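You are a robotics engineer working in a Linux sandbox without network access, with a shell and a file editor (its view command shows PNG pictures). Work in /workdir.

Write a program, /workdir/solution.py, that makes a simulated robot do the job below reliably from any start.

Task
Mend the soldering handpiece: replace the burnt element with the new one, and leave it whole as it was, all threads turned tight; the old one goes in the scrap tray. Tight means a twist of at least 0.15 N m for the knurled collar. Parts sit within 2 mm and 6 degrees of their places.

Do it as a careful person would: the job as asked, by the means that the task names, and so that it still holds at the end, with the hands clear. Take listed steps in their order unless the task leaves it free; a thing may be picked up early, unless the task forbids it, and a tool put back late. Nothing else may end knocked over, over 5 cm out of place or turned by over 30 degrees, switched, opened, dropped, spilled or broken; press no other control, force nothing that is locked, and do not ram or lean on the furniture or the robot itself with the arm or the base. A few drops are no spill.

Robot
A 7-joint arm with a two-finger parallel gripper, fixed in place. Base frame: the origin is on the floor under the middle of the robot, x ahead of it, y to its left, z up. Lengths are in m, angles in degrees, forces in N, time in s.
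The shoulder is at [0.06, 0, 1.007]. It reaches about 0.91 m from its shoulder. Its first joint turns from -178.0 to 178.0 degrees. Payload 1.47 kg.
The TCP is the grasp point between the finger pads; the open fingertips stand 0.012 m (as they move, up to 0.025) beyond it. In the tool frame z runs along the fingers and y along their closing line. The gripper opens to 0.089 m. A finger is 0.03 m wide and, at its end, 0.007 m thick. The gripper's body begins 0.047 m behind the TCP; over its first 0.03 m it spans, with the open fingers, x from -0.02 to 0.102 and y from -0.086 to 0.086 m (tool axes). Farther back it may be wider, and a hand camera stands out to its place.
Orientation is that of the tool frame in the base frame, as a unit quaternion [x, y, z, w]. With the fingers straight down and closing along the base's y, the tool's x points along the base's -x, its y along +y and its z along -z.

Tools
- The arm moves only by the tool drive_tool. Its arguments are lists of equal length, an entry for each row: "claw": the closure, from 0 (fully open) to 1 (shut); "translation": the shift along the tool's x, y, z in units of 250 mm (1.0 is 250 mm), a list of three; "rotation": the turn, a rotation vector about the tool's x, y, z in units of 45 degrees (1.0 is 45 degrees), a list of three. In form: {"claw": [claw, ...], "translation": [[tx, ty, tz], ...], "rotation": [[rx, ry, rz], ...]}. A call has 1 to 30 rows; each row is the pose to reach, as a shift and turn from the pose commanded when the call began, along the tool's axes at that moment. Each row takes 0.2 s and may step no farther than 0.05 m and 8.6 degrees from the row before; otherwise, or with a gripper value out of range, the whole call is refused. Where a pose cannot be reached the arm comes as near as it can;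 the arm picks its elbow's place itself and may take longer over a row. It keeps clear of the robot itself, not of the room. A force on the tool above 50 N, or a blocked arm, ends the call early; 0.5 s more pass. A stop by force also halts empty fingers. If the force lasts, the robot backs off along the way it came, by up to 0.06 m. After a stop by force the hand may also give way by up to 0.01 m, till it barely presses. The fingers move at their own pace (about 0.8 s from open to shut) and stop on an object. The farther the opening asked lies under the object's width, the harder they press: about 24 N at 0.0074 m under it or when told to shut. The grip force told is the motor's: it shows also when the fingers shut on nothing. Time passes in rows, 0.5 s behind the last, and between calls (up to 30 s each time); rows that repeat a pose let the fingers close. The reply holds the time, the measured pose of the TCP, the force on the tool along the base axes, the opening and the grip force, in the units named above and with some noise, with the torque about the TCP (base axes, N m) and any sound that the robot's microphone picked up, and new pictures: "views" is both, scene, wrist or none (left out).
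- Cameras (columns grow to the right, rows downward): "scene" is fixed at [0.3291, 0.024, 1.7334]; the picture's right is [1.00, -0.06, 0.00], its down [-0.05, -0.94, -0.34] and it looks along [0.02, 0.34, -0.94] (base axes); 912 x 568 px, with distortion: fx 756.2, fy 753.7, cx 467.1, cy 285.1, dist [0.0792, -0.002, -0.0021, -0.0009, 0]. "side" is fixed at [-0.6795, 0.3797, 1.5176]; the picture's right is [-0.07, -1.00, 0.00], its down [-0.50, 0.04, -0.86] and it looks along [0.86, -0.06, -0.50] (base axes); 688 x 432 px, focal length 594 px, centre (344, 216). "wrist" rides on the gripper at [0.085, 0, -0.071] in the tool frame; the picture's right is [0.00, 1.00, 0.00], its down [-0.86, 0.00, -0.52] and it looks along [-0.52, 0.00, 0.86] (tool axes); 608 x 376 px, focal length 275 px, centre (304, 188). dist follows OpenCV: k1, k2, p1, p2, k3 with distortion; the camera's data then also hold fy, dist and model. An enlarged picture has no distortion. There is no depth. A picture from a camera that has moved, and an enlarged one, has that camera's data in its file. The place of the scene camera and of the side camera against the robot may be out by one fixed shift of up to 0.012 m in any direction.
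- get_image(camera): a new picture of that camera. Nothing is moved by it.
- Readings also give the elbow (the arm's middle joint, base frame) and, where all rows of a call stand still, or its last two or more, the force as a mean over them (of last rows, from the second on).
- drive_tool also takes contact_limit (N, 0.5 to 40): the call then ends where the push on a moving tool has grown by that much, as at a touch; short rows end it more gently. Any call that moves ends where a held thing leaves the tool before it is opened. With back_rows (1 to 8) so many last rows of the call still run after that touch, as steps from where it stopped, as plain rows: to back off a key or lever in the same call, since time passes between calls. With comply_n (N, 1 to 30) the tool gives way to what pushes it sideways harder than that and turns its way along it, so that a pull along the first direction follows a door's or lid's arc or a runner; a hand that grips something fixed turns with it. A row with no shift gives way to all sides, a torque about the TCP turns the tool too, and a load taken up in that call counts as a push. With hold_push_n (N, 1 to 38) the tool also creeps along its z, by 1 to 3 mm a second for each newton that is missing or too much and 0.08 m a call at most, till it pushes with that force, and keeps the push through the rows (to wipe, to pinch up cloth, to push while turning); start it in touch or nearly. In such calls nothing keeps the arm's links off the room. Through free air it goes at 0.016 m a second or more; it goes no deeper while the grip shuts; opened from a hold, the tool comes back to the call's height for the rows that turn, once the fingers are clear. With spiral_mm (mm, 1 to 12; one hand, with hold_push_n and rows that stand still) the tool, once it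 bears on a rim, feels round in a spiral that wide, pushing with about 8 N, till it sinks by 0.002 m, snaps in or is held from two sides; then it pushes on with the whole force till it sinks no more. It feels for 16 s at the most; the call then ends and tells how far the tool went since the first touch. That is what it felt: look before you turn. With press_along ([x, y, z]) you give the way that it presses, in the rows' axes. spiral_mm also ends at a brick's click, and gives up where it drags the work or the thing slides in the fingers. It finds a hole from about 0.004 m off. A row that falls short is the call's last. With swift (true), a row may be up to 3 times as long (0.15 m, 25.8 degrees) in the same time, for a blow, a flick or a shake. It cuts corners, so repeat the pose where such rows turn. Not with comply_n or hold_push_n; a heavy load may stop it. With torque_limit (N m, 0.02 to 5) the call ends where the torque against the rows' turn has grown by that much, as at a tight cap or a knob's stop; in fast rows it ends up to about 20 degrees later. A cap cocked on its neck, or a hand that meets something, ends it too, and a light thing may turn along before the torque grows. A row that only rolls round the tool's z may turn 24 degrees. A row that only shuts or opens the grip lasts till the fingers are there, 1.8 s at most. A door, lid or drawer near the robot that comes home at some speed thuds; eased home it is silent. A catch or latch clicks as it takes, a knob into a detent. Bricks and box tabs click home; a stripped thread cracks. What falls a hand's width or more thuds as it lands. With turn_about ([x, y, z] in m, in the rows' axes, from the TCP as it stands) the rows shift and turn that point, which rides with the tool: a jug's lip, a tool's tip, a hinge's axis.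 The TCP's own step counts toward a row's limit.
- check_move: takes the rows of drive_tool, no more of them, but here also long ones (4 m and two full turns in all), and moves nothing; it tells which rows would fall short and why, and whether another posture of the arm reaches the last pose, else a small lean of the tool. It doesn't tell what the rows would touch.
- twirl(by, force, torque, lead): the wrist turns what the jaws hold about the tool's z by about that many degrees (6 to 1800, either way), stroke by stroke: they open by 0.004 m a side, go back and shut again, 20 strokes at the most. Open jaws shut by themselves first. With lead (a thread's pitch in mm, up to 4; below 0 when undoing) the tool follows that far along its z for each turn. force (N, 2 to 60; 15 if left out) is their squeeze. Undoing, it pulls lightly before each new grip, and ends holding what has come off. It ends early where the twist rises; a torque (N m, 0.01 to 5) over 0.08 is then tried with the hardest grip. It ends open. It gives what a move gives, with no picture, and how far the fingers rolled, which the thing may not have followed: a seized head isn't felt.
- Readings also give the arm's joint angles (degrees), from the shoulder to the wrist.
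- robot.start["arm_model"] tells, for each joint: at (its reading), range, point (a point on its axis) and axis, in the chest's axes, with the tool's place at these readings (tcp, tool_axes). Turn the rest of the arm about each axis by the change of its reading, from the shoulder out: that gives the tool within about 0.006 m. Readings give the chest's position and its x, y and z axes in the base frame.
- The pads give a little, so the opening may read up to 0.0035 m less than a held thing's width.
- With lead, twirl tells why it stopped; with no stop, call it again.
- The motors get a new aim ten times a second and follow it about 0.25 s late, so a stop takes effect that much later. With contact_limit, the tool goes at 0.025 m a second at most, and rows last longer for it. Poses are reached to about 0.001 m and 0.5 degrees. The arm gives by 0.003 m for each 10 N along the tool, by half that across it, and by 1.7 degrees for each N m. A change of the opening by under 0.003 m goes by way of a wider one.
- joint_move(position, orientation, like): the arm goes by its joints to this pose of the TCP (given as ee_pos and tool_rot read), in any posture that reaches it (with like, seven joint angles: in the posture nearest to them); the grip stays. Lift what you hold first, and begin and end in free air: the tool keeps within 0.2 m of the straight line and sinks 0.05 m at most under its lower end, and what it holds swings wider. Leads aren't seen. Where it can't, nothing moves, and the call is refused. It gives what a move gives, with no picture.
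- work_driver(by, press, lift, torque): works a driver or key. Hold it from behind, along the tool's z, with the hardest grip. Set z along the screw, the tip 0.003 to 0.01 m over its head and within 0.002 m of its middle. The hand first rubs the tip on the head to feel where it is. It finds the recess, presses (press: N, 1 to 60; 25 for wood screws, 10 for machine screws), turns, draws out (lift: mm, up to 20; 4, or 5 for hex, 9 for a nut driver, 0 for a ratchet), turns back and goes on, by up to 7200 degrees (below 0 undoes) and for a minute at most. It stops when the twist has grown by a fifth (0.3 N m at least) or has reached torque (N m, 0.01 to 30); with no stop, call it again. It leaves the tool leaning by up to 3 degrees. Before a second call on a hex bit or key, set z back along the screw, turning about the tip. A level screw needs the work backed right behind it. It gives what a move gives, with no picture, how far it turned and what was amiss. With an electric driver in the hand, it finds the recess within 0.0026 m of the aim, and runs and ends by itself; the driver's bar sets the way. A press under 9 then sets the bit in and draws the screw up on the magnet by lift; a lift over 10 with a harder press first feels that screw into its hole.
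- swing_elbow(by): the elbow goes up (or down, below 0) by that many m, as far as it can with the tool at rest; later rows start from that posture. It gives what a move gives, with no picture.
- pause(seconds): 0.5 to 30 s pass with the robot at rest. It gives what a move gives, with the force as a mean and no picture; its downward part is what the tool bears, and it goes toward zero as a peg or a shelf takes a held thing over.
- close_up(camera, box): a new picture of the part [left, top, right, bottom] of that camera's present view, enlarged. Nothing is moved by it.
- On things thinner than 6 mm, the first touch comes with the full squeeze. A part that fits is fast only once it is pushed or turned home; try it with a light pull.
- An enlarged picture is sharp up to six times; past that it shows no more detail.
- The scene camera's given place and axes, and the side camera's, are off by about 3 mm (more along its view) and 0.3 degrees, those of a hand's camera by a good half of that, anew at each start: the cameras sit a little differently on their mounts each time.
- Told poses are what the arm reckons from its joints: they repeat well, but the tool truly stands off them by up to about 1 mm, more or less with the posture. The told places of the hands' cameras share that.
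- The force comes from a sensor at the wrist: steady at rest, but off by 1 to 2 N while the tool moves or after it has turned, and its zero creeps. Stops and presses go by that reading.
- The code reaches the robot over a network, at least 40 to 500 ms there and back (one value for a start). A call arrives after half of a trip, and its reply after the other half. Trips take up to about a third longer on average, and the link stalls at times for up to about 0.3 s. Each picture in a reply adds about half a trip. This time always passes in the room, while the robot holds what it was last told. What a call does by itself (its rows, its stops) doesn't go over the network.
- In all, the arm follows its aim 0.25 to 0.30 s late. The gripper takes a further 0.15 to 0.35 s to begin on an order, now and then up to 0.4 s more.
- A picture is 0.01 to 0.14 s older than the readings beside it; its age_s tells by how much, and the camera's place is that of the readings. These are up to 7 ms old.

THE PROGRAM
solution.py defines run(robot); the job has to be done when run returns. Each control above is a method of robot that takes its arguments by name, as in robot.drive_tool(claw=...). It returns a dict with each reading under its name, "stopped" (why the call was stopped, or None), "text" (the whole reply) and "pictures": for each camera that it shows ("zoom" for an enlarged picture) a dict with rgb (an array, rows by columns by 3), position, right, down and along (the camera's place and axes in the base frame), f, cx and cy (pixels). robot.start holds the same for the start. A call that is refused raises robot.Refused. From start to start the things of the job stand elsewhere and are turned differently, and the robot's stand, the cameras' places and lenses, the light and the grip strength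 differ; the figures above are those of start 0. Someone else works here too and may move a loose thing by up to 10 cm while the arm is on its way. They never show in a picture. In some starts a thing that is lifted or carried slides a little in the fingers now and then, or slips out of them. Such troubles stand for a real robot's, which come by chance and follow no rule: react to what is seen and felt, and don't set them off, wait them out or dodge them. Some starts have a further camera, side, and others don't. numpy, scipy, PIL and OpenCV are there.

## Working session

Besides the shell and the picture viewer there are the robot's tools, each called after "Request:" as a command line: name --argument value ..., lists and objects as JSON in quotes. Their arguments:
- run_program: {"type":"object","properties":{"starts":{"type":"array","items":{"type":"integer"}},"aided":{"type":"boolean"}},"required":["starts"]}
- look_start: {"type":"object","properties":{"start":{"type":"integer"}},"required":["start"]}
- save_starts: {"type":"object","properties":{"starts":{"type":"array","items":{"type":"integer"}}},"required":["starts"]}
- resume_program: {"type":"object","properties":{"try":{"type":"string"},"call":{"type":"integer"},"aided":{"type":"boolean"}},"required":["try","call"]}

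Start 0 reads:
time_s: 0.0
ee_pos: [0.1476, 0.4091, 1.13]
tool_rot: [0.0, 1.0, 0.0, -0.001]
contact_force: [0.0, 0.0, 0.0]
moment: [0.0, 0.0, 0.0]
width: 0.0887
finger_force: 0.1
joint angles: [77.1, -10.3, 0.6, 101.2, 0.3, 89.2, -102.3]
elbow: [0.0589, -0.001, 1.305]
chest position: [-0.0001, 0.0, 1.0069]
chest axes: [[1.0, 0.0, 0.0], [0.0, 1.0, 0.0], [0.0, 0.0, 1.0]]
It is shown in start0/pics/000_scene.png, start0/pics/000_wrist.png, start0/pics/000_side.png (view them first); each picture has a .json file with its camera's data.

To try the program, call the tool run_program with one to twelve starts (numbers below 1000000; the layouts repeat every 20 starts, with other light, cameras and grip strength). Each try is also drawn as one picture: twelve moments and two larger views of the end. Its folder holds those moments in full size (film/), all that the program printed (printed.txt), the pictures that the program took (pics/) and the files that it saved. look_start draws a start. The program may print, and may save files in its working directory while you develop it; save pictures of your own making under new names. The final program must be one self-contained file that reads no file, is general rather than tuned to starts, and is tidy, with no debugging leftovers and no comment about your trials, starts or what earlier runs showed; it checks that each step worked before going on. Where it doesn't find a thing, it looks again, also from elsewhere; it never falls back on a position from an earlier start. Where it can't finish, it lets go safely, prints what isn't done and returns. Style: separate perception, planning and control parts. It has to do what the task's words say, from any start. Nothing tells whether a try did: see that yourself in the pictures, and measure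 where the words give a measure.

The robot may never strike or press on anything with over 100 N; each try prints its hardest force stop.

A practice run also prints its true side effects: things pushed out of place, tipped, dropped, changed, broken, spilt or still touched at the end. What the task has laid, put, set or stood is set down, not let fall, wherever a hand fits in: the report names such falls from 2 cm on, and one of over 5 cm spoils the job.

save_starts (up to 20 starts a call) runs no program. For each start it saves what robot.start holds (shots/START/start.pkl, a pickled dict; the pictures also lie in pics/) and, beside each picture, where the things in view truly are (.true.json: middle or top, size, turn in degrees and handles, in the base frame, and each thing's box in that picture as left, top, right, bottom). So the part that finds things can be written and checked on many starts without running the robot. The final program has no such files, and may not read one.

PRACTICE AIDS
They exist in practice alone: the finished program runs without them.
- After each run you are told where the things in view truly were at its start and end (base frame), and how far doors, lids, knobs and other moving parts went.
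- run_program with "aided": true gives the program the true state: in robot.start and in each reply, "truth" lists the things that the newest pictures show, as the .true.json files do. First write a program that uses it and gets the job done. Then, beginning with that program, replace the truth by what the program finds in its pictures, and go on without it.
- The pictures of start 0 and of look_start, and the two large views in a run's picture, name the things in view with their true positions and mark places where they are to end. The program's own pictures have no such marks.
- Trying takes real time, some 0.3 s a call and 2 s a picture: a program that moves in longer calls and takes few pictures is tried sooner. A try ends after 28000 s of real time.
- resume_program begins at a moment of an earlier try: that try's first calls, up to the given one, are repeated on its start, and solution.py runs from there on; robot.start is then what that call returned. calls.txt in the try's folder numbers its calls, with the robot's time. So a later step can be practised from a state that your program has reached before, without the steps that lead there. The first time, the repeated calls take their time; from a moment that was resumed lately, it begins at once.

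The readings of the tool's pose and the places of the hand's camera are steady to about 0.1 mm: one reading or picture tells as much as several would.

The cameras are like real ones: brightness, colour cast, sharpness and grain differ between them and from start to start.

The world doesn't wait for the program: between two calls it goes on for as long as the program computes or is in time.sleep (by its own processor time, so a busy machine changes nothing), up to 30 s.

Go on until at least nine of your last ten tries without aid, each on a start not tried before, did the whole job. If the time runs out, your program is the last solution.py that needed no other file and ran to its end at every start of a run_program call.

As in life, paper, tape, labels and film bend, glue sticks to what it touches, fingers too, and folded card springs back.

```bash
cd /workdir && ls -laR . | head -50 && cat start0/pics/*.json; nproc; free -g; python3 -c "import cv2, numpy, scipy; print(cv2.__version__, numpy.__version__, scipy.__version__)"; pip list 2>/dev/null
```

```text
.:
total 16
drwxr-xr-x  4 agent agent 4096 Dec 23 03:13 .
drwxr-xr-x 22 root  root  4096 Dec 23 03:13 ..
drwxr-xr-x  2 agent agent 4096 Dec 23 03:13 pics
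drwxr-xr-x  3 agent agent 4096 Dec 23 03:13 start0

./pics:
total 8
drwxr-xr-x 2 agent agent 4096 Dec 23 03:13 .
drwxr-xr-x 4 agent agent 4096 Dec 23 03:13 ..

./start0:
total 12
drwxr-xr-x 3 agent agent 4096 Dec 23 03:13 .
drwxr-xr-x 4 agent agent 4096 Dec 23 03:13 ..
drwxr-xr-x 2 agent agent 4096 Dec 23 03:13 pics

./start0/pics:
total 1288
drwxr-xr-x 2 agent agent   4096 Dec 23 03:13 .
drwxr-xr-x 3 agent agent   4096 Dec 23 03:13 ..
-rw-r--r-- 1 agent agent    275 Jan  1  1970 000_scene.json
-rw-r--r-- 1 agent agent 656818 Jan  1  1970 000_scene.png
-rw-r--r-- 1 agent agent    200 Jan  1  1970 000_side.json
-rw-r--r-- 1 agent agent 345701 Jan  1  1970 000_side.png
-rw-r--r-- 1 agent agent    190 Jan  1  1970 000_wrist.json
-rw-r--r-- 1 agent agent 289952 Jan  1  1970 000_wrist.png
{"position": [0.3291, 0.024, 1.7334], "right": [0.9983, -0.0577, 0.0], "down": [-0.0543, -0.9396, -0.338], "along": [0.0195, 0.3374, -0.9411], "f": 756.2, "cx": 467.1, "cy": 285.1, "fy": 753.7, "dist": [0.0792, -0.002, -0.0021, -0.0009, 0], "model": "radial", "age_s": 0.098}{"position": [-0.6795, 0.3797, 1.5176], "right": [-0.0698, -0.9976, 0.0], "down": [-0.5035, 0.0352, -0.8633], "along": [0.8612, -0.0602, -0.5047], "f": 593.5, "cx": 344.0, "cy": 216.0, "age_s": 0.089}{"position": [0.0634, 0.4091, 1.2009], "right": [0.0011, 1.0, 0.0008], "down": [0.8572, -0.0013, 0.515], "along": [0.515, 0.0, -0.8572], "f": 274.6, "cx": 304.0, "cy": 188.0, "age_s": 0.111}2
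               total        used        free      shared  buff/cache   available
Mem:               3           0           3           0           0           3
Swap:              0           0           0
4.12.0 2.3.5 1.16.1
```

View /workdir/start0/pics/000_scene.png

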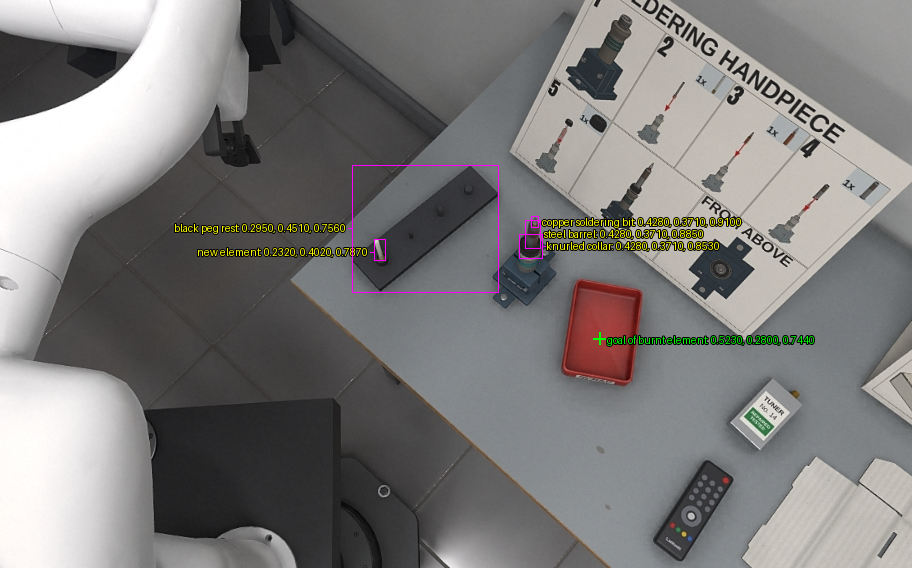

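View /workdir/start0/pics/000_wrist.png

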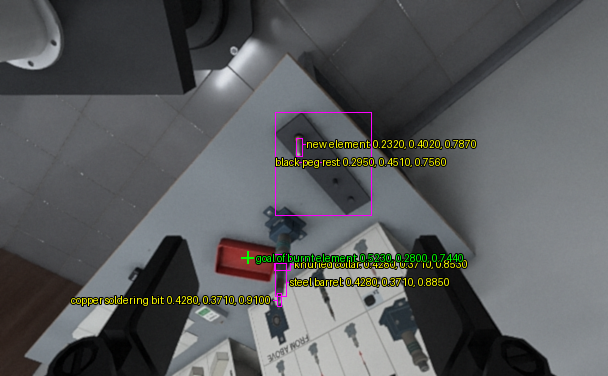

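View /workdir/start0/pics/000_side.png

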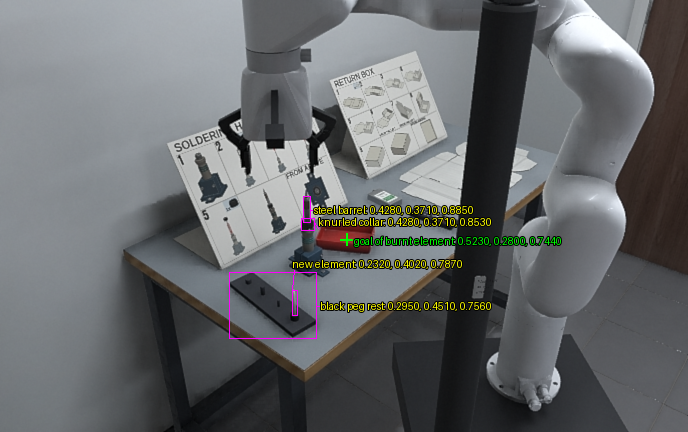

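Request:
save_starts --starts '[0,1,2,3,4,5,6,7,8,9,10,11,12,13,14,15,16,17,18,19]'

```text
shots/0: start.pkl, pics/000_scene.true.json, pics/000_wrist.true.json, pics/000_side.true.json
shots/1: start.pkl, pics/000_scene.true.json, pics/000_wrist.true.json, pics/000_side.true.json
shots/2: start.pkl, pics/000_scene.true.json, pics/000_wrist.true.json, pics/000_side.true.json
shots/3: start.pkl, pics/000_scene.true.json, pics/000_wrist.true.json, pics/000_side.true.json
shots/4: start.pkl, pics/000_scene.true.json, pics/000_wrist.true.json, pics/000_side.true.json
shots/5: start.pkl, pics/000_scene.true.json, pics/000_wrist.true.json, pics/000_side.true.json
shots/6: start.pkl, pics/000_scene.true.json, pics/000_wrist.true.json, pics/000_side.true.json
shots/7: start.pkl, pics/000_scene.true.json, pics/000_wrist.true.json, pics/000_side.true.json
shots/8: start.pkl, pics/000_scene.true.json, pics/000_wrist.true.json, pics/000_side.true.json
shots/9: start.pkl, pics/000_scene.true.json, pics/000_wrist.true.json, pics/000_side.true.json
shots/10: start.pkl, pics/000_scene.true.json, pics/000_wrist.true.json, pics/000_side.true.json
shots/11: start.pkl, pics/000_scene.true.json, pics/000_wrist.true.json, pics/000_side.true.json
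shots/12: start.pkl, pics/000_scene.true.json, pics/000_wrist.true.json, pics/000_side.true.json
shots/13: start.pkl, pics/000_scene.true.json, pics/000_wrist.true.json, pics/000_side.true.json
shots/14: start.pkl, pics/000_scene.true.json, pics/000_wrist.true.json, pics/000_side.true.json
shots/15: start.pkl, pics/000_scene.true.json, pics/000_wrist.true.json, pics/000_side.true.json
shots/16: start.pkl, pics/000_scene.true.json, pics/000_wrist.true.json, pics/000_side.true.json
shots/17: start.pkl, pics/000_scene.true.json, pics/000_wrist.true.json, pics/000_side.true.json
shots/18: start.pkl, pics/000_scene.true.json, pics/000_wrist.true.json, pics/000_side.true.json
shots/19: start.pkl, pics/000_scene.true.json, pics/000_wrist.true.json, pics/000_side.true.json
```

```bash
cd /workdir && ls -R shots/0; cat shots/0/pics/000_scene.true.json; echo; python3 -c "
import pickle,pprint
d=pickle.load(open('shots/0/start.pkl','rb'))
for k,v in d.items():
    if k=='pictures':
        for c,p in v.items(): print(c,{a:(b if a!='rgb' else b.shape) for a,b in p.items()})
    else: print(k,v)
"
```

```text
shots/0:
pics
start.pkl

shots/0/pics:
000_scene.json
000_scene.png
000_scene.true.json
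000_side.json
000_side.png
000_side.true.json
000_wrist.json
000_wrist.png
000_wrist.true.json
{"time_s": 0.0, "things": [{"name": "copper soldering bit", "centre": [0.428, 0.371, 0.91], "size": [0.01, 0.01, 0.056], "yaw": -45.0, "tilt": 0, "foot_top_z": [0.882, 0.938], "box": [531, 216, 538, 227]}, {"name": "steel barrel", "centre": [0.428, 0.371, 0.885], "size": [0.018, 0.018, 0.066], "yaw": -45.0, "tilt": 0, "foot_top_z": [0.852, 0.918], "box": [525, 220, 540, 248]}, {"name": "new element", "centre": [0.232, 0.402, 0.787], "size": [0.009, 0.009, 0.07], "yaw": -52.0, "tilt": 0, "foot_top_z": [0.752, 0.822], "box": [374, 239, 385, 260]}, {"name": "knurled collar", "centre": [0.428, 0.371, 0.853], "size": [0.028, 0.028, 0.016], "yaw": -45.0, "tilt": 0, "foot_top_z": [0.845, 0.861], "box": [519, 234, 542, 258]}, {"name": "scrap", "top": [0.523, 0.28, 0.744], "size": [0.084, 0.124], "yaw": -14.0}, {"name": "black peg rest", "centre": [0.295, 0.451, 0.756], "size": [0.06, 0.22, 0.032], "yaw": -52.0, "tilt": 0, "foot_top_z": [0.74, 0.772], "box": [352, 165, 498, 292]}]}
stopped None
text time_s: 0.0
ee_pos: [0.1476, 0.4091, 1.13]
tool_rot: [0.0, 1.0, 0.0, -0.001]
contact_force: [0.0, 0.0, 0.0]
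moment: [0.0, 0.0, 0.0]
width: 0.0887
finger_force: 0.1
joint angles: [77.1, -10.3, 0.6, 101.2, 0.3, 89.2, -102.3]
elbow: [0.0589, -0.001, 1.305]
chest position: [-0.0001, 0.0, 1.0069]
chest axes: [[1.0, 0.0, 0.0], [0.0, 1.0, 0.0], [0.0, 0.0, 1.0]]
time_s 0.0
ee_pos [0.1476, 0.4091, 1.13]
tool_rot [0.0, 1.0, 0.0, -0.001]
contact_force [0.0, 0.0, 0.0]
moment [0.0, 0.0, 0.0]
width 0.0887
finger_force 0.1
joint angles [77.1, -10.3, 0.6, 101.2, 0.3, 89.2, -102.3]
elbow [0.0589, -0.001, 1.305]
chest position [-0.0001, 0.0, 1.0069]
chest axes [[1.0, 0.0, 0.0], [0.0, 1.0, 0.0], [0.0, 0.0, 1.0]]
scene {'position': array([0.3291, 0.024 , 1.7334]), 'right': array([ 0.9983, -0.0577,  0.    ]), 'down': array([-0.0543, -0.9396, -0.338 ]), 'along': array([ 0.0195,  0.3374, -0.9411]), 'f': 756.2, 'cx': 467.1, 'cy': 285.1, 'fy': 753.7, 'dist': array([ 0.0792, -0.002 , -0.0021, -0.0009,  0.    ]), 'model': 'radial', 'age_s': 0.098, 'rgb': (568, 912, 3)}
wrist {'position': array([0.0634, 0.4091, 1.2009]), 'right': array([1.1e-03, 1.0e+00, 8.0e-04]), 'down': array([ 0.8572, -0.0013,  0.515 ]), 'along': array([ 0.515 ,  0.    , -0.8572]), 'f': 274.6, 'cx': 304.0, 'cy': 188.0, 'age_s': 0.111, 'rgb': (376, 608, 3)}
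side {'position': array([-0.6795,  0.3797,  1.5176]), 'right': array([-0.0698, -0.9976,  0.    ]), 'down': array([-0.5035,  0.0352, -0.8633]), 'along': array([ 0.8612, -0.0602, -0.5047]), 'f': 593.5, 'cx': 344.0, 'cy': 216.0, 'age_s': 0.089, 'rgb': (432, 688, 3)}
arm_model {'at': [77.09, -10.35, 0.63, 101.23, 0.25, 89.17, -102.33], 'range': [[-175.0, 175.0], [-116.0, 118.0], [-175.0, 175.0], [-3.0, 181.0], [-175.0, 175.0], [-95.0, 178.0], [-175.0, 175.0]], 'point': [[0.06, 0.0, 0.0], [0.06, 0.0, 0.0], [0.0482, -0.0513, 0.2882], [0.0592, -0.0008, 0.2977], [0.1322, 0.335, 0.3699], [0.1322, 0.335, 0.3699], [0.1482, 0.4092, 0.2728]], 'axis': [[0.0, 0.0, 1.0], [-0.9747, 0.2234, 0.0], [-0.0401, -0.1751, 0.9837], [-0.9771, 0.2128, -0.002], [0.2129, 0.977, -0.0154], [-0.9771, 0.2129, 0.0024], [-0.0026, -0.0003, -1.0]], 'slides': [False, False, False, False, False, False, False], 'tcp': [0.1478, 0.4091, 0.123], 'tool_axes': [[-1.0, -0.0006, 0.0026], [-0.0006, 1.0, -0.0003], [-0.0026, -0.0003, -1.0]]}
```

```bash
cd /workdir && python3 -c "
import pickle,json,glob
import numpy as np
for s in range(20):
    d=pickle.load(open(f'shots/{s}/start.pkl','rb'))
    print('---',s,d['ee_pos'],d['tool_rot'],d['joint angles'],d['chest position'], 'scene',d['pictures']['scene']['position'],d['pictures']['scene']['f'], d['pictures']['wrist']['f'])
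    T={}
    for f in glob.glob(f'shots/{s}/pics/*.true.json'):
        for t in json.load(open(f))['things']: T[t['name']]=t
    for n in sorted(T):
        t=T[n]; print('   ',n,t.get('centre',t.get('top')),t['size'],t['yaw'],t.get('foot_top_z'), {k:v for k,v in t.items() if k not in ('name','centre','top','size','yaw','tilt','foot_top_z','box')} or '')
"
python3 -c "
import pickle,cv2,numpy as np
for k in range(2):
  ims=[]
  for s in range(k*10,k*10+10):
    d=pickle.load(open(f'/workdir/shots/{s}/start.pkl','rb'))
    im=cv2.resize(d['pictures']['scene']['rgb'][:,:,::-1],(608,379),interpolation=cv2.INTER_AREA).copy()
    cv2.putText(im,str(s),(5,25),0,1,(0,255,255),2)
    ims.append(im)
  ims+= [ims[0]*0]*2
  cv2.imwrite(f'/workdir/m{k}.png',np.vstack([np.hstack(ims[i*3:i*3+3]) for i in range(4)]))
"
```

```text
--- 0 [0.1476, 0.4091, 1.13] [0.0, 1.0, 0.0, -0.001] [77.1, -10.3, 0.6, 101.2, 0.3, 89.2, -102.3] [-0.0001, 0.0, 1.0069] scene [0.3291 0.024  1.7334] 756.2 274.6
    black peg rest [0.295, 0.451, 0.756] [0.06, 0.22, 0.032] -52.0 [0.74, 0.772] 
    copper soldering bit [0.428, 0.371, 0.91] [0.01, 0.01, 0.056] -45.0 [0.882, 0.938] 
    knurled collar [0.428, 0.371, 0.853] [0.028, 0.028, 0.016] -45.0 [0.845, 0.861] 
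    new element [0.232, 0.402, 0.787] [0.009, 0.009, 0.07] -52.0 [0.752, 0.822] 
    scrap [0.523, 0.28, 0.744] [0.084, 0.124] -14.0 None 
    steel barrel [0.428, 0.371, 0.885] [0.018, 0.018, 0.066] -45.0 [0.852, 0.918] 
--- 1 [0.381, 0.2628, 1.1511] [0.0, 1.0, 0.0, -0.001] [40.5, -10.0, -1.0, 97.4, -0.1, 92.7, -140.5] [0.0001, 0.0, 1.0069] scene [0.1573 0.3368 1.7194] 560.8 274.6
    copper soldering bit [0.428, 0.442, 0.91] [0.01, 0.01, 0.056] -45.0 [0.882, 0.938] 
    knurled collar [0.428, 0.442, 0.853] [0.028, 0.028, 0.016] -45.0 [0.845, 0.861] 
    new element [0.239, 0.453, 0.787] [0.009, 0.009, 0.07] -53.0 [0.752, 0.822] 
    scrap [0.462, 0.295, 0.744] [0.084, 0.124] -46.0 None 
    scrap tray [0.462, 0.295, 0.754] [0.09, 0.13, 0.028] -46.0 [0.74, 0.768] 
    steel barrel [0.428, 0.442, 0.885] [0.018, 0.018, 0.066] -45.0 [0.852, 0.918] 
--- 2 [0.2066, 0.351, 1.165] [0.001, 1.0, 0.0, 0.0] [66.0, -15.9, 1.1, 100.6, 0.2, 95.2, -112.9] [0.0, -0.0, 1.0071] scene [0.4101 0.1067 1.73  ] 756.2 274.6
    copper soldering bit [0.463, 0.477, 0.91] [0.01, 0.01, 0.056] -45.0 [0.882, 0.938] 
    knurled collar [0.463, 0.477, 0.853] [0.028, 0.028, 0.016] -45.0 [0.845, 0.861] 
    new element [0.241, 0.473, 0.787] [0.009, 0.009, 0.07] -59.0 [0.752, 0.822] 
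    scrap [0.494, 0.376, 0.744] [0.084, 0.124] -47.0 None 
    steel barrel [0.463, 0.477, 0.885] [0.018, 0.018, 0.066] -45.0 [0.852, 0.918] 
--- 3 [0.3768, 0.1068, 1.0989] [0.0, 1.0, 0.0, 0.0] [68.5, -36.0, -34.3, 120.4, -19.4, 90.5, -140.7] [0.0, 0.0001, 1.0072] scene [0.0917 0.0912 2.0364] 756.2 274.6
    copper soldering bit [0.463, 0.548, 0.91] [0.01, 0.01, 0.056] -45.0 [0.882, 0.938] 
    knurled collar [0.463, 0.548, 0.853] [0.028, 0.028, 0.016] -45.0 [0.845, 0.861] 
    new element [0.347, 0.479, 0.787] [0.009, 0.009, 0.07] -11.0 [0.752, 0.822] 
    scrap [0.567, 0.481, 0.744] [0.084, 0.124] -55.0 None 
    steel barrel [0.463, 0.548, 0.885] [0.018, 0.018, 0.066] -45.0 [0.852, 0.918] 
--- 4 [0.3482, 0.2238, 1.1154] [0.0, 1.0, 0.001, 0.001] [46.8, -21.4, -7.0, 113.6, -2.5, 87.6, -139.6] [0.0001, -0.0001, 1.0071] scene [1.000e-04 2.021e-01 2.063e+00] 756.2 274.6
    copper soldering bit [0.286, 0.442, 0.91] [0.01, 0.01, 0.056] -45.0 [0.882, 0.938] 
    knurled collar [0.286, 0.442, 0.853] [0.028, 0.028, 0.016] -45.0 [0.845, 0.861] 
    new element [0.15, 0.484, 0.787] [0.009, 0.009, 0.07] -47.0 [0.752, 0.822] 
    remote control [0.467, 0.12, 0.748] [0.04, 0.124, 0.017] -41.0 [0.74, 0.757] 
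    repaired tuner [0.579, 0.234, 0.749] [0.048, 0.094, 0.018] -50.0 [0.74, 0.758] 
    scrap [0.412, 0.361, 0.744] [0.084, 0.124] -67.0 None 
    scrap tray [0.412, 0.361, 0.754] [0.09, 0.13, 0.028] -67.0 [0.74, 0.768] 
    steel barrel [0.286, 0.442, 0.885] [0.018, 0.018, 0.066] -45.0 [0.852, 0.918] 
--- 5 [0.3746, 0.133, 1.0966] [-0.001, 1.0, 0.0, 0.0] [73.5, -34.7, -35.5, 119.8, -19.3, 89.7, -136.9] [0.0001, 0.0, 1.0069] scene [0.1685 0.2661 1.7632] 645.7 274.6
    copper soldering bit [0.357, 0.513, 0.91] [0.01, 0.01, 0.056] -45.0 [0.882, 0.938] 
    knurled collar [0.357, 0.513, 0.853] [0.028, 0.028, 0.016] -45.0 [0.845, 0.861] 
    new element [0.164, 0.474, 0.787] [0.009, 0.009, 0.07] -48.0 [0.752, 0.822] 
    remote control [0.537, 0.191, 0.748] [0.04, 0.124, 0.017] -41.0 [0.74, 0.757] 
    scrap [0.484, 0.441, 0.744] [0.084, 0.124] -60.0 None 
    steel barrel [0.357, 0.513, 0.885] [0.018, 0.018, 0.066] -45.0 [0.852, 0.918] Traceback (most recent call last):
  File "<string>", line 11, in <module>
    t=T[n]; print('   ',n,t.get('centre',t.get('top')),t['size'],t['yaw'],t.get('foot_top_z'), {k:v for k,v in t.items() if k not in ('name','centre','top','size','yaw','tilt','foot_top_z','box')} or '')
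                                                       ~^^^^^^^^
KeyError: 'size'
```

View /workdir/m0.png

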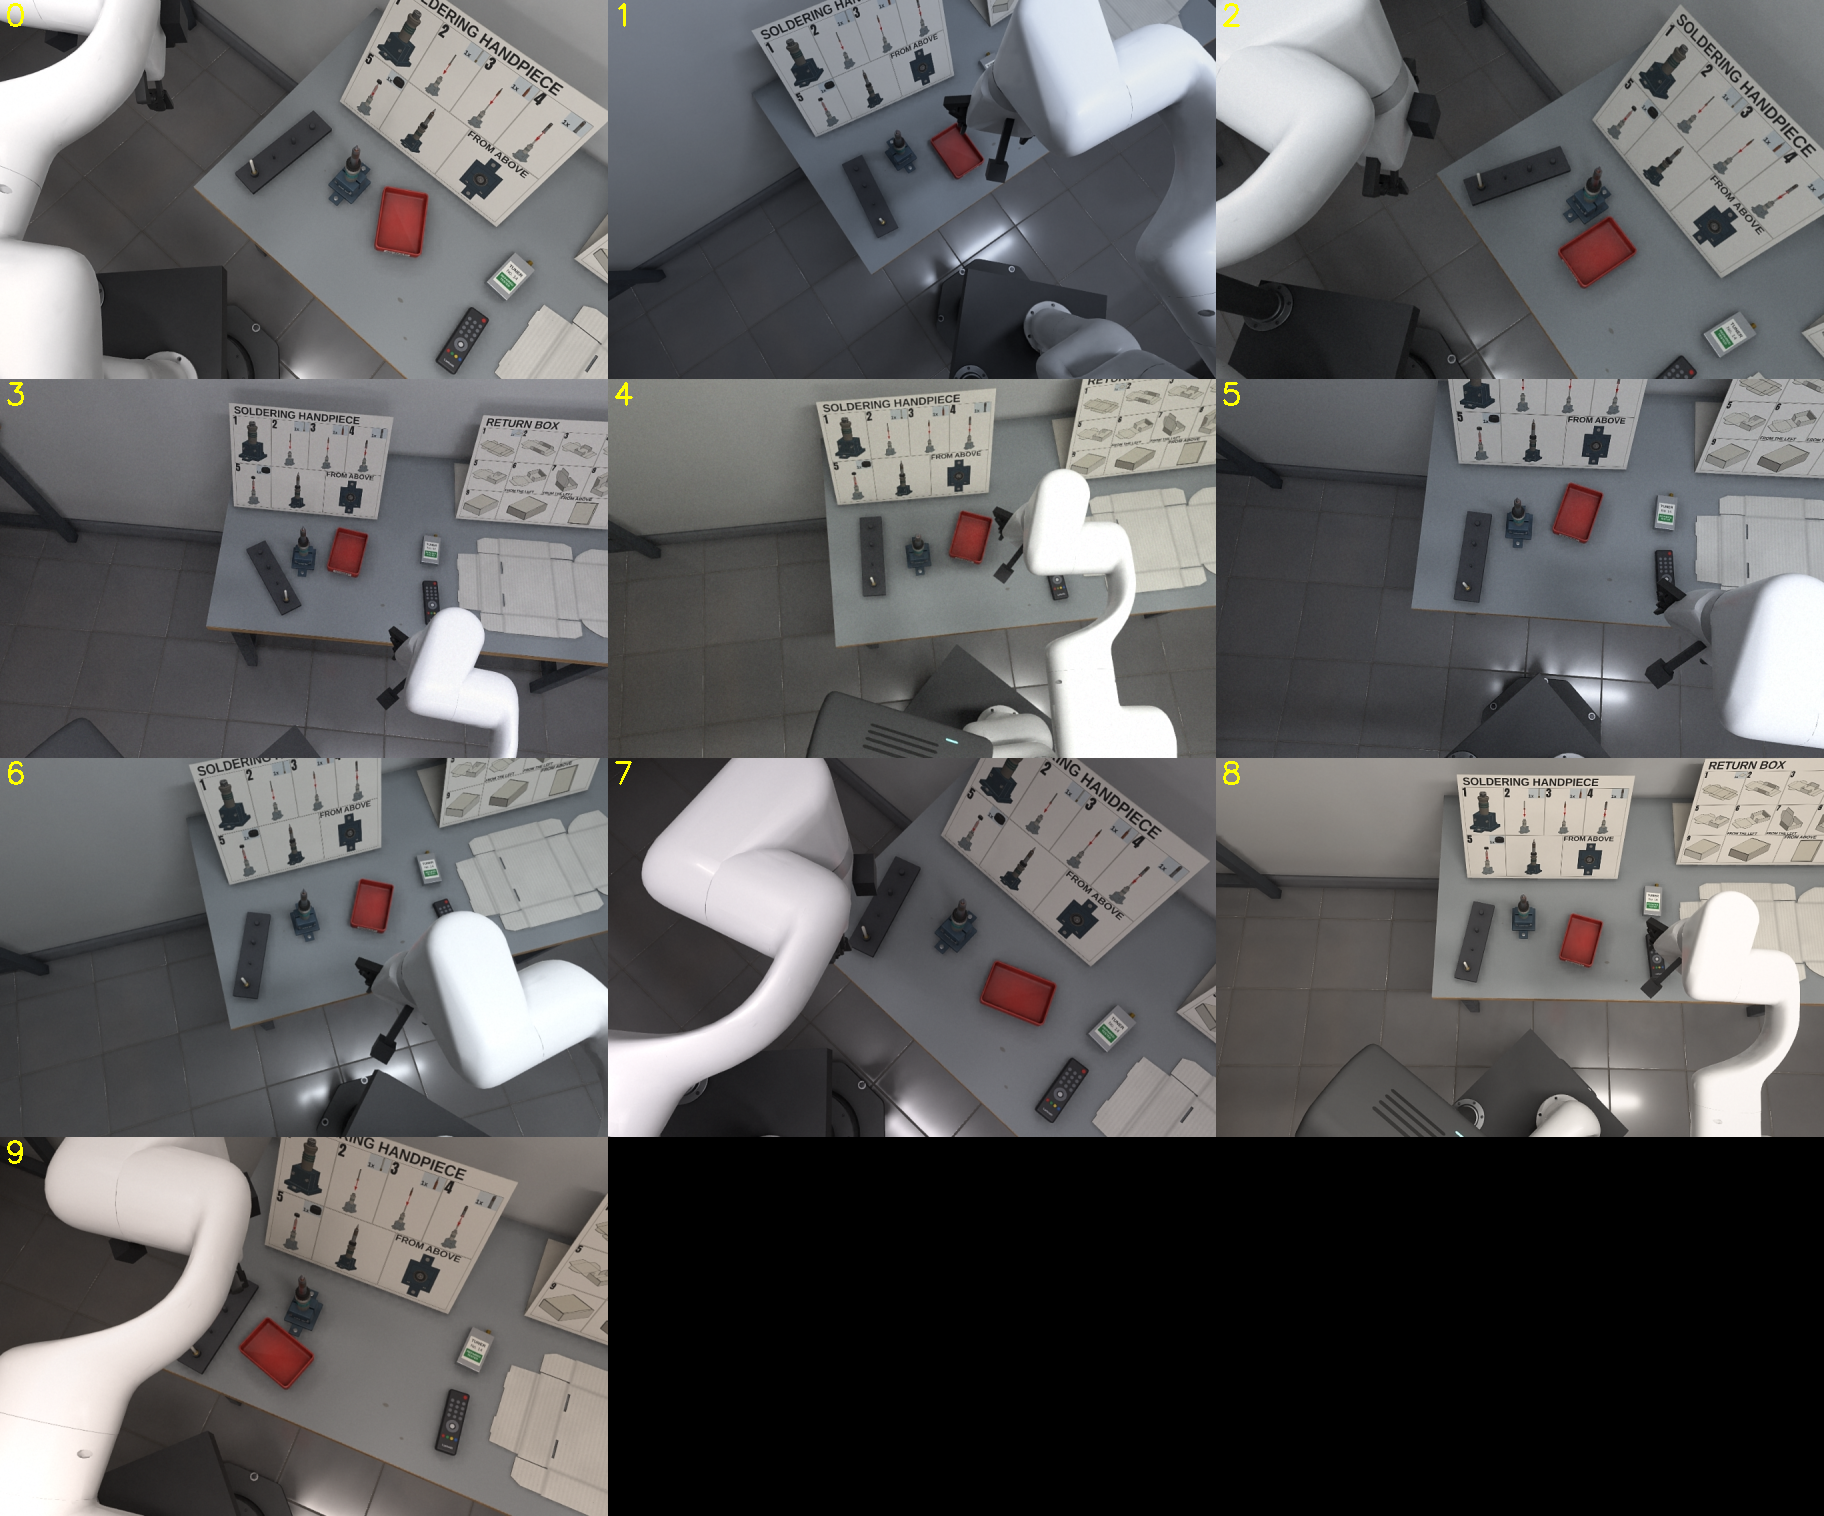

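View /workdir/m1.png

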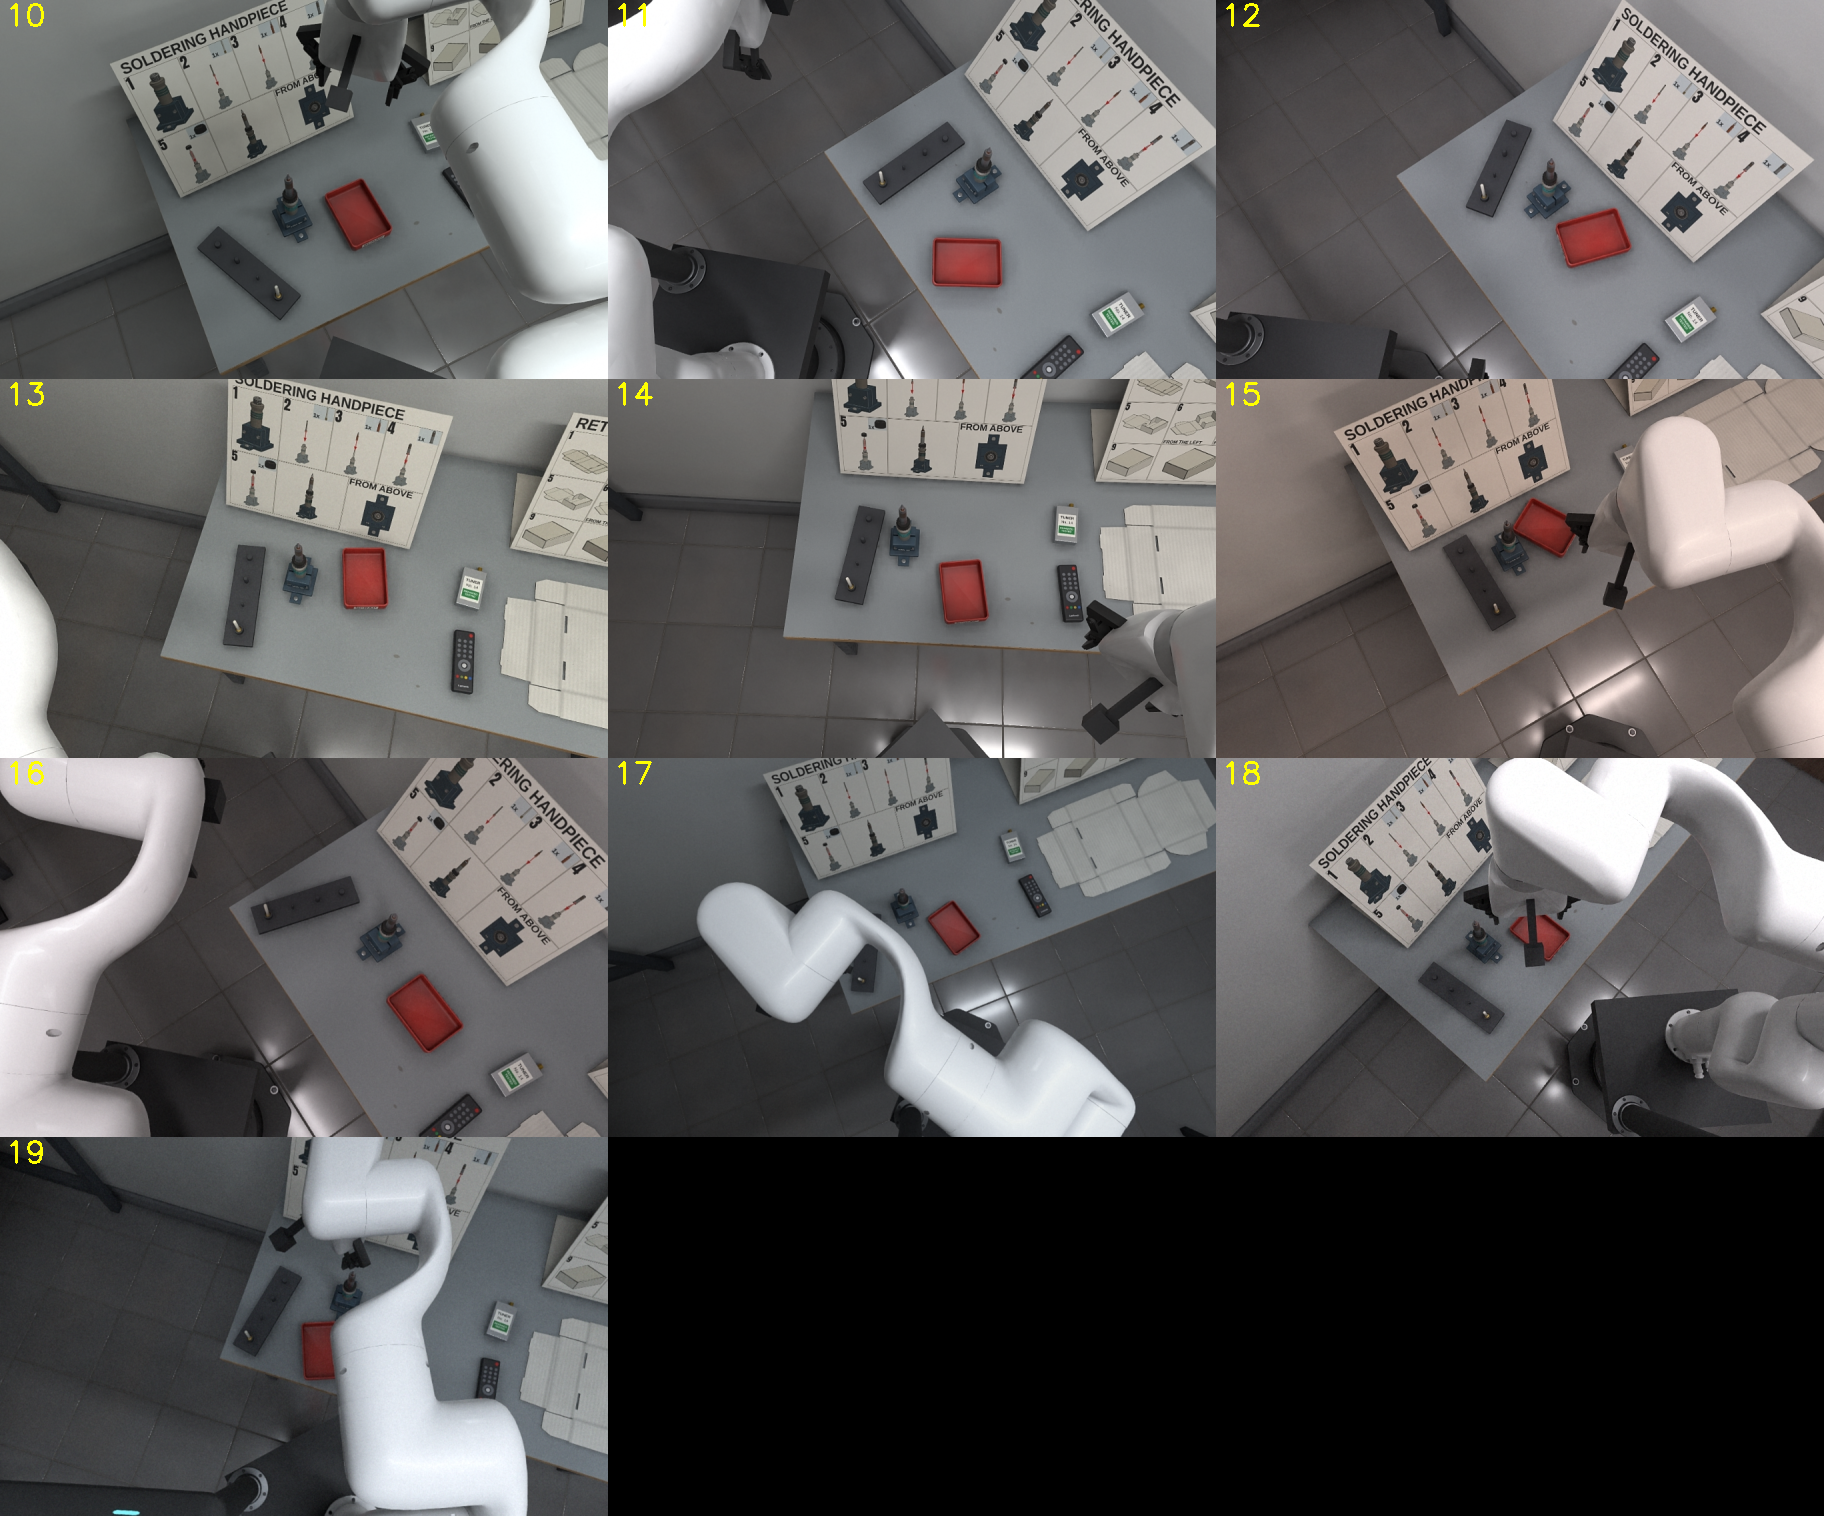

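```bash
cd /workdir && python3 -c "
import pickle,json,glob
import numpy as np
names=set()
for s in range(20):
    d=pickle.load(open(f'shots/{s}/start.pkl','rb'))
    T={}
    for f in glob.glob(f'shots/{s}/pics/*.true.json'):
        for t in json.load(open(f))['things']: T[t['name']]=t
    for n in T:
        if n not in names: names.add(n); print('NEW',T[n])
    g=lambda n:(T[n].get('centre',T[n].get('top')),T[n].get('yaw')) if n in T else None
    print(s,d['ee_pos'],list(d['pictures']),g('knurled collar'),g('new element'),g('scrap'))
"
```

```text
NEW {'name': 'copper soldering bit', 'centre': [0.428, 0.371, 0.91], 'size': [0.01, 0.01, 0.056], 'yaw': -45.0, 'tilt': 0, 'foot_top_z': [0.882, 0.938], 'box': [531, 216, 538, 227]}
NEW {'name': 'steel barrel', 'centre': [0.428, 0.371, 0.885], 'size': [0.018, 0.018, 0.066], 'yaw': -45.0, 'tilt': 0, 'foot_top_z': [0.852, 0.918], 'box': [525, 220, 540, 248]}
NEW {'name': 'new element', 'centre': [0.232, 0.402, 0.787], 'size': [0.009, 0.009, 0.07], 'yaw': -52.0, 'tilt': 0, 'foot_top_z': [0.752, 0.822], 'box': [374, 239, 385, 260]}
NEW {'name': 'knurled collar', 'centre': [0.428, 0.371, 0.853], 'size': [0.028, 0.028, 0.016], 'yaw': -45.0, 'tilt': 0, 'foot_top_z': [0.845, 0.861], 'box': [519, 234, 542, 258]}
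NEW {'name': 'scrap', 'top': [0.523, 0.28, 0.744], 'size': [0.084, 0.124], 'yaw': -14.0}
NEW {'name': 'black peg rest', 'centre': [0.295, 0.451, 0.756], 'size': [0.06, 0.22, 0.032], 'yaw': -52.0, 'tilt': 0, 'foot_top_z': [0.74, 0.772], 'box': [352, 165, 498, 292]}
0 [0.1476, 0.4091, 1.13] ['scene', 'wrist', 'side'] ([0.428, 0.371, 0.853], -45.0) ([0.232, 0.402, 0.787], -52.0) ([0.523, 0.28, 0.744], -14.0)
NEW {'name': 'scrap tray', 'centre': [0.462, 0.295, 0.754], 'size': [0.09, 0.13, 0.028], 'yaw': -46.0, 'tilt': 0, 'foot_top_z': [0.74, 0.768], 'box': [484, 184, 565, 269]}
1 [0.381, 0.2628, 1.1511] ['scene', 'wrist', 'side'] ([0.428, 0.442, 0.853], -45.0) ([0.239, 0.453, 0.787], -53.0) ([0.462, 0.295, 0.744], -46.0)
2 [0.2066, 0.351, 1.165] ['scene', 'wrist', 'side'] ([0.463, 0.477, 0.853], -45.0) ([0.241, 0.473, 0.787], -59.0) ([0.494, 0.376, 0.744], -47.0)
3 [0.3768, 0.1068, 1.0989] ['scene', 'wrist', 'side'] ([0.463, 0.548, 0.853], -45.0) ([0.347, 0.479, 0.787], -11.0) ([0.567, 0.481, 0.744], -55.0)
NEW {'name': 'remote control', 'centre': [0.467, 0.12, 0.748], 'size': [0.04, 0.124, 0.017], 'yaw': -41.0, 'tilt': 0, 'foot_top_z': [0.74, 0.757], 'box': [658, 294, 691, 332]}
NEW {'name': 'repaired tuner', 'centre': [0.579, 0.234, 0.749], 'size': [0.048, 0.094, 0.018], 'yaw': -50.0, 'tilt': 0, 'foot_top_z': [0.74, 0.758]}
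4 [0.3482, 0.2238, 1.1154] ['scene', 'wrist', 'side'] ([0.286, 0.442, 0.853], -45.0) ([0.15, 0.484, 0.787], -47.0) ([0.412, 0.361, 0.744], -67.0)
NEW {'name': 'white return box right front ear', 'centre': [0.624, 0.05, 0.741], 'handles': [[0.611, 0.069, 0.741]], 'moves': 'turns', 'axis': [0.71, 0.71, 0.0], 'pivot': [0.644, 0.029, 0.741], 'now': -0.0, 'shut_open': [90.0, 0.0], 'box': [756, 311, 781, 317]}
5 [0.3746, 0.133, 1.0966] ['scene', 'wrist', 'side'] ([0.357, 0.513, 0.853], -45.0) ([0.164, 0.474, 0.787], -48.0) ([0.484, 0.441, 0.744], -60.0)
6 [0.244, 0.2839, 1.0936] ['scene', 'wrist', 'side'] ([0.392, 0.548, 0.853], -45.0) ([0.176, 0.585, 0.787], -67.0) ([0.512, 0.417, 0.744], -73.0)
7 [0.2468, 0.3522, 1.152] ['scene', 'wrist', 'side'] ([0.428, 0.442, 0.853], -45.0) ([0.243, 0.434, 0.787], -29.0) ([0.541, 0.306, 0.744], -115.0)
8 [0.4125, 0.0907, 1.1385] ['scene', 'wrist', 'side'] ([0.357, 0.442, 0.853], -45.0) ([0.152, 0.444, 0.787], -56.0) ([0.424, 0.289, 0.744], -60.0)
9 [0.3111, 0.3428, 1.1623] ['scene', 'wrist', 'side'] ([0.428, 0.371, 0.853], -45.0) ([0.194, 0.367, 0.787], -52.0) ([0.343, 0.306, 0.744], -153.0)
NEW {'name': 'leaflet', 'centre': [0.542, 0.539, 0.873], 'size': [0.42, 0.193, 0.265], 'yaw': -41.0, 'tilt': 0, 'foot_top_z': [0.74, 1.005], 'box': [163, -8, 531, 296]}
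10 [0.4269, 0.2851, 1.1374] ['scene', 'wrist', 'side'] ([0.357, 0.371, 0.853], -45.0) ([0.194, 0.336, 0.787], -20.0) ([0.406, 0.247, 0.744], -44.0)
11 [0.1063, 0.4501, 1.1484] ['scene', 'wrist', 'side'] ([0.428, 0.442, 0.853], -45.0) ([0.24, 0.404, 0.787], -42.0) ([0.43, 0.275, 0.744], -81.0)
12 [0.385, 0.0696, 1.1635] ['scene', 'wrist', 'side'] ([0.428, 0.513, 0.853], -45.0) ([0.299, 0.495, 0.787], -14.0) ([0.526, 0.436, 0.744], -67.0)
13 [-0.0002, 0.5085, 1.1091] ['scene', 'wrist', 'side'] ([0.392, 0.477, 0.853], -45.0) ([0.228, 0.447, 0.787], -37.0) ([0.506, 0.404, 0.744], -32.0)
14 [0.3521, 0.0947, 1.1375] ['scene', 'wrist', 'side'] ([0.357, 0.513, 0.853], -45.0) ([0.204, 0.509, 0.787], -54.0) ([0.371, 0.344, 0.744], -37.0)
15 [0.4462, 0.2459, 1.0722] ['scene', 'wrist', 'side'] ([0.499, 0.442, 0.853], -45.0) ([0.361, 0.43, 0.787], -43.0) ([0.576, 0.378, 0.744], -14.0)
16 [0.0638, 0.4926, 1.1522] ['scene', 'wrist', 'side'] ([0.357, 0.513, 0.853], -45.0) ([0.12, 0.521, 0.787], -61.0) ([0.461, 0.383, 0.744], -133.0)
17 [0.1691, 0.4657, 1.1226] ['scene', 'wrist', 'side'] ([0.392, 0.407, 0.853], -45.0) ([0.163, 0.429, 0.787], -72.0) ([0.396, 0.258, 0.744], -30.0)
18 [0.248, 0.3733, 1.1575] ['scene', 'wrist', 'side'] ([0.322, 0.477, 0.853], -45.0) ([0.146, 0.478, 0.787], -41.0) ([0.343, 0.333, 0.744], -45.0)
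19 [0.2504, 0.4619, 1.0861] ['scene', 'wrist', 'side'] ([0.286, 0.442, 0.853], -45.0) ([0.044, 0.461, 0.787], -56.0) ([0.178, 0.359, 0.744], 155.0)
```

```bash
mkdir -p /workdir/dev && cd /workdir && cat > dev/base.py <<'EOF'
import math, pickle
import numpy as np, cv2
from scipy.spatial.transform import Rotation as Rot

def tool_frame(yaw, tilt=0.0):
    """yaw: heading of the tool's x (camera side); tilt>0 leans the hand's back toward the camera side."""
    a = math.radians(yaw)
    x = np.array([math.cos(a), math.sin(a), 0]); z = np.array([0, 0, -1.0])
    R = np.column_stack([x, np.cross(z, x), z])
    return R @ Rot.from_rotvec([0, -math.radians(tilt), 0]).as_matrix()

class Arm:
    def __init__(s, robot):
        s.r = robot; s.claw = 0.0; s.take(robot.start); s.n = 0
    def take(s, o):
        s.o = o
        if 'ee_pos' in o:
            s.p = np.array(o['ee_pos']); s.R = Rot.from_quat(o['tool_rot']).as_matrix()
        return o
    def move(s, p, R=None, claw=None, step=0.04, ang=8.0, hold=0, **kw):
        R = s.R if R is None else R
        if claw is not None: s.claw = claw
        while True:
            t = s.R.T @ (np.array(p) - s.p); rv = Rot.from_matrix(s.R.T @ R).as_rotvec()
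            n = max(1, math.ceil(np.linalg.norm(t) / step), math.ceil(np.degrees(np.linalg.norm(rv)) / ang))
            fr = [min(1, (i + 1) / n) for i in range(min(30, n + hold))]
            o = s.take(s.r.drive_tool(claw=[s.claw] * len(fr), translation=[list(t * f / .25) for f in fr], rotation=[list(rv * f / (math.pi / 4)) for f in fr], **kw))
            if n <= 30 or o['stopped']: return o
    def grip(s, claw):
        s.claw = claw
        return s.take(s.r.drive_tool(claw=[claw]*2, translation=[[0,0,0]]*2, rotation=[[0,0,0]]*2))
    def pic(s, name, cam='wrist', box=None):
        o = s.r.get_image(camera=cam) if box is None else s.r.close_up(camera=cam, box=[int(round(b)) for b in box])
        P = list(o['pictures'].values())[0]
        P['ee'] = (s.p, s.R); P['truth'] = o.get('truth')
        pickle.dump(P, open(name + '.pkl', 'wb'))
        return P
    def zoom(s, name, X, half=50):
        pc = s.p + s.R @ [0.085, 0, -0.071]
        d = s.R.T @ (np.array(X) - pc)
        z = d @ [-0.515, 0, 0.857]
        u = 304 + 274.6 * d[1] / z; v = 188 + 274.6 * (d @ [-0.857, 0, -0.515]) / z
        return s.pic(name, box=[max(0,u - half), max(0,v - half * 376 / 608), min(608,u + half), min(376,v + half * 376 / 608)])
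    def look_at(s, X, yaw, tilt, dist):
        R = tool_frame(yaw, tilt)
        ray = np.array([-0.3, 0, 0.954])
        return s.move(np.array(X) - R @ (np.array([0.085, 0, -0.071]) + dist * ray), R)
def T(o): return {t['name']: t for t in o['truth']}
EOF
cat > dev/e1.py <<'EOF'
def run(robot):
    a = Arm(robot); t = T(robot.start)
    print(robot.start['truth'])
    H = np.array(t['knurled collar']['centre']); E = np.array(t['new element']['centre'])
    C = np.array(t['black peg rest']['centre'])
    a.pic('leaf', 'scene', [500, 0, 912, 340])
    a.pic('leaf1', 'scene', [540, 0, 740, 130])
    a.pic('leaf2', 'scene', [690, 90, 910, 260])
    print(a.look_at(H + [0, 0, 0.01], 180, 35, 0.27)['text'])
    P = a.pic('h0'); P = a.zoom('h1', H + [0, 0, 0.0], 150); print({k: (v if k != 'rgb' else v.shape) for k, v in P.items()})
    a.zoom('h2', H + [0, 0, 0.04], 100)
    P = a.pic('h3', box=[280, 20, 330, 200]); print({k: (v if k != 'rgb' else v.shape) for k, v in P.items()})
    print(a.look_at(C, 128, 30, 0.27)['text'])
    a.pic('r0'); a.zoom('r1', C, 130); a.zoom('r2', E, 70); a.zoom('r3', C + (C - E) * [.4, .4, 0], 75)
    a.pic('s0', 'side')
EOF
cat dev/base.py dev/e1.py > solution.py
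```

```text
(no output)
```

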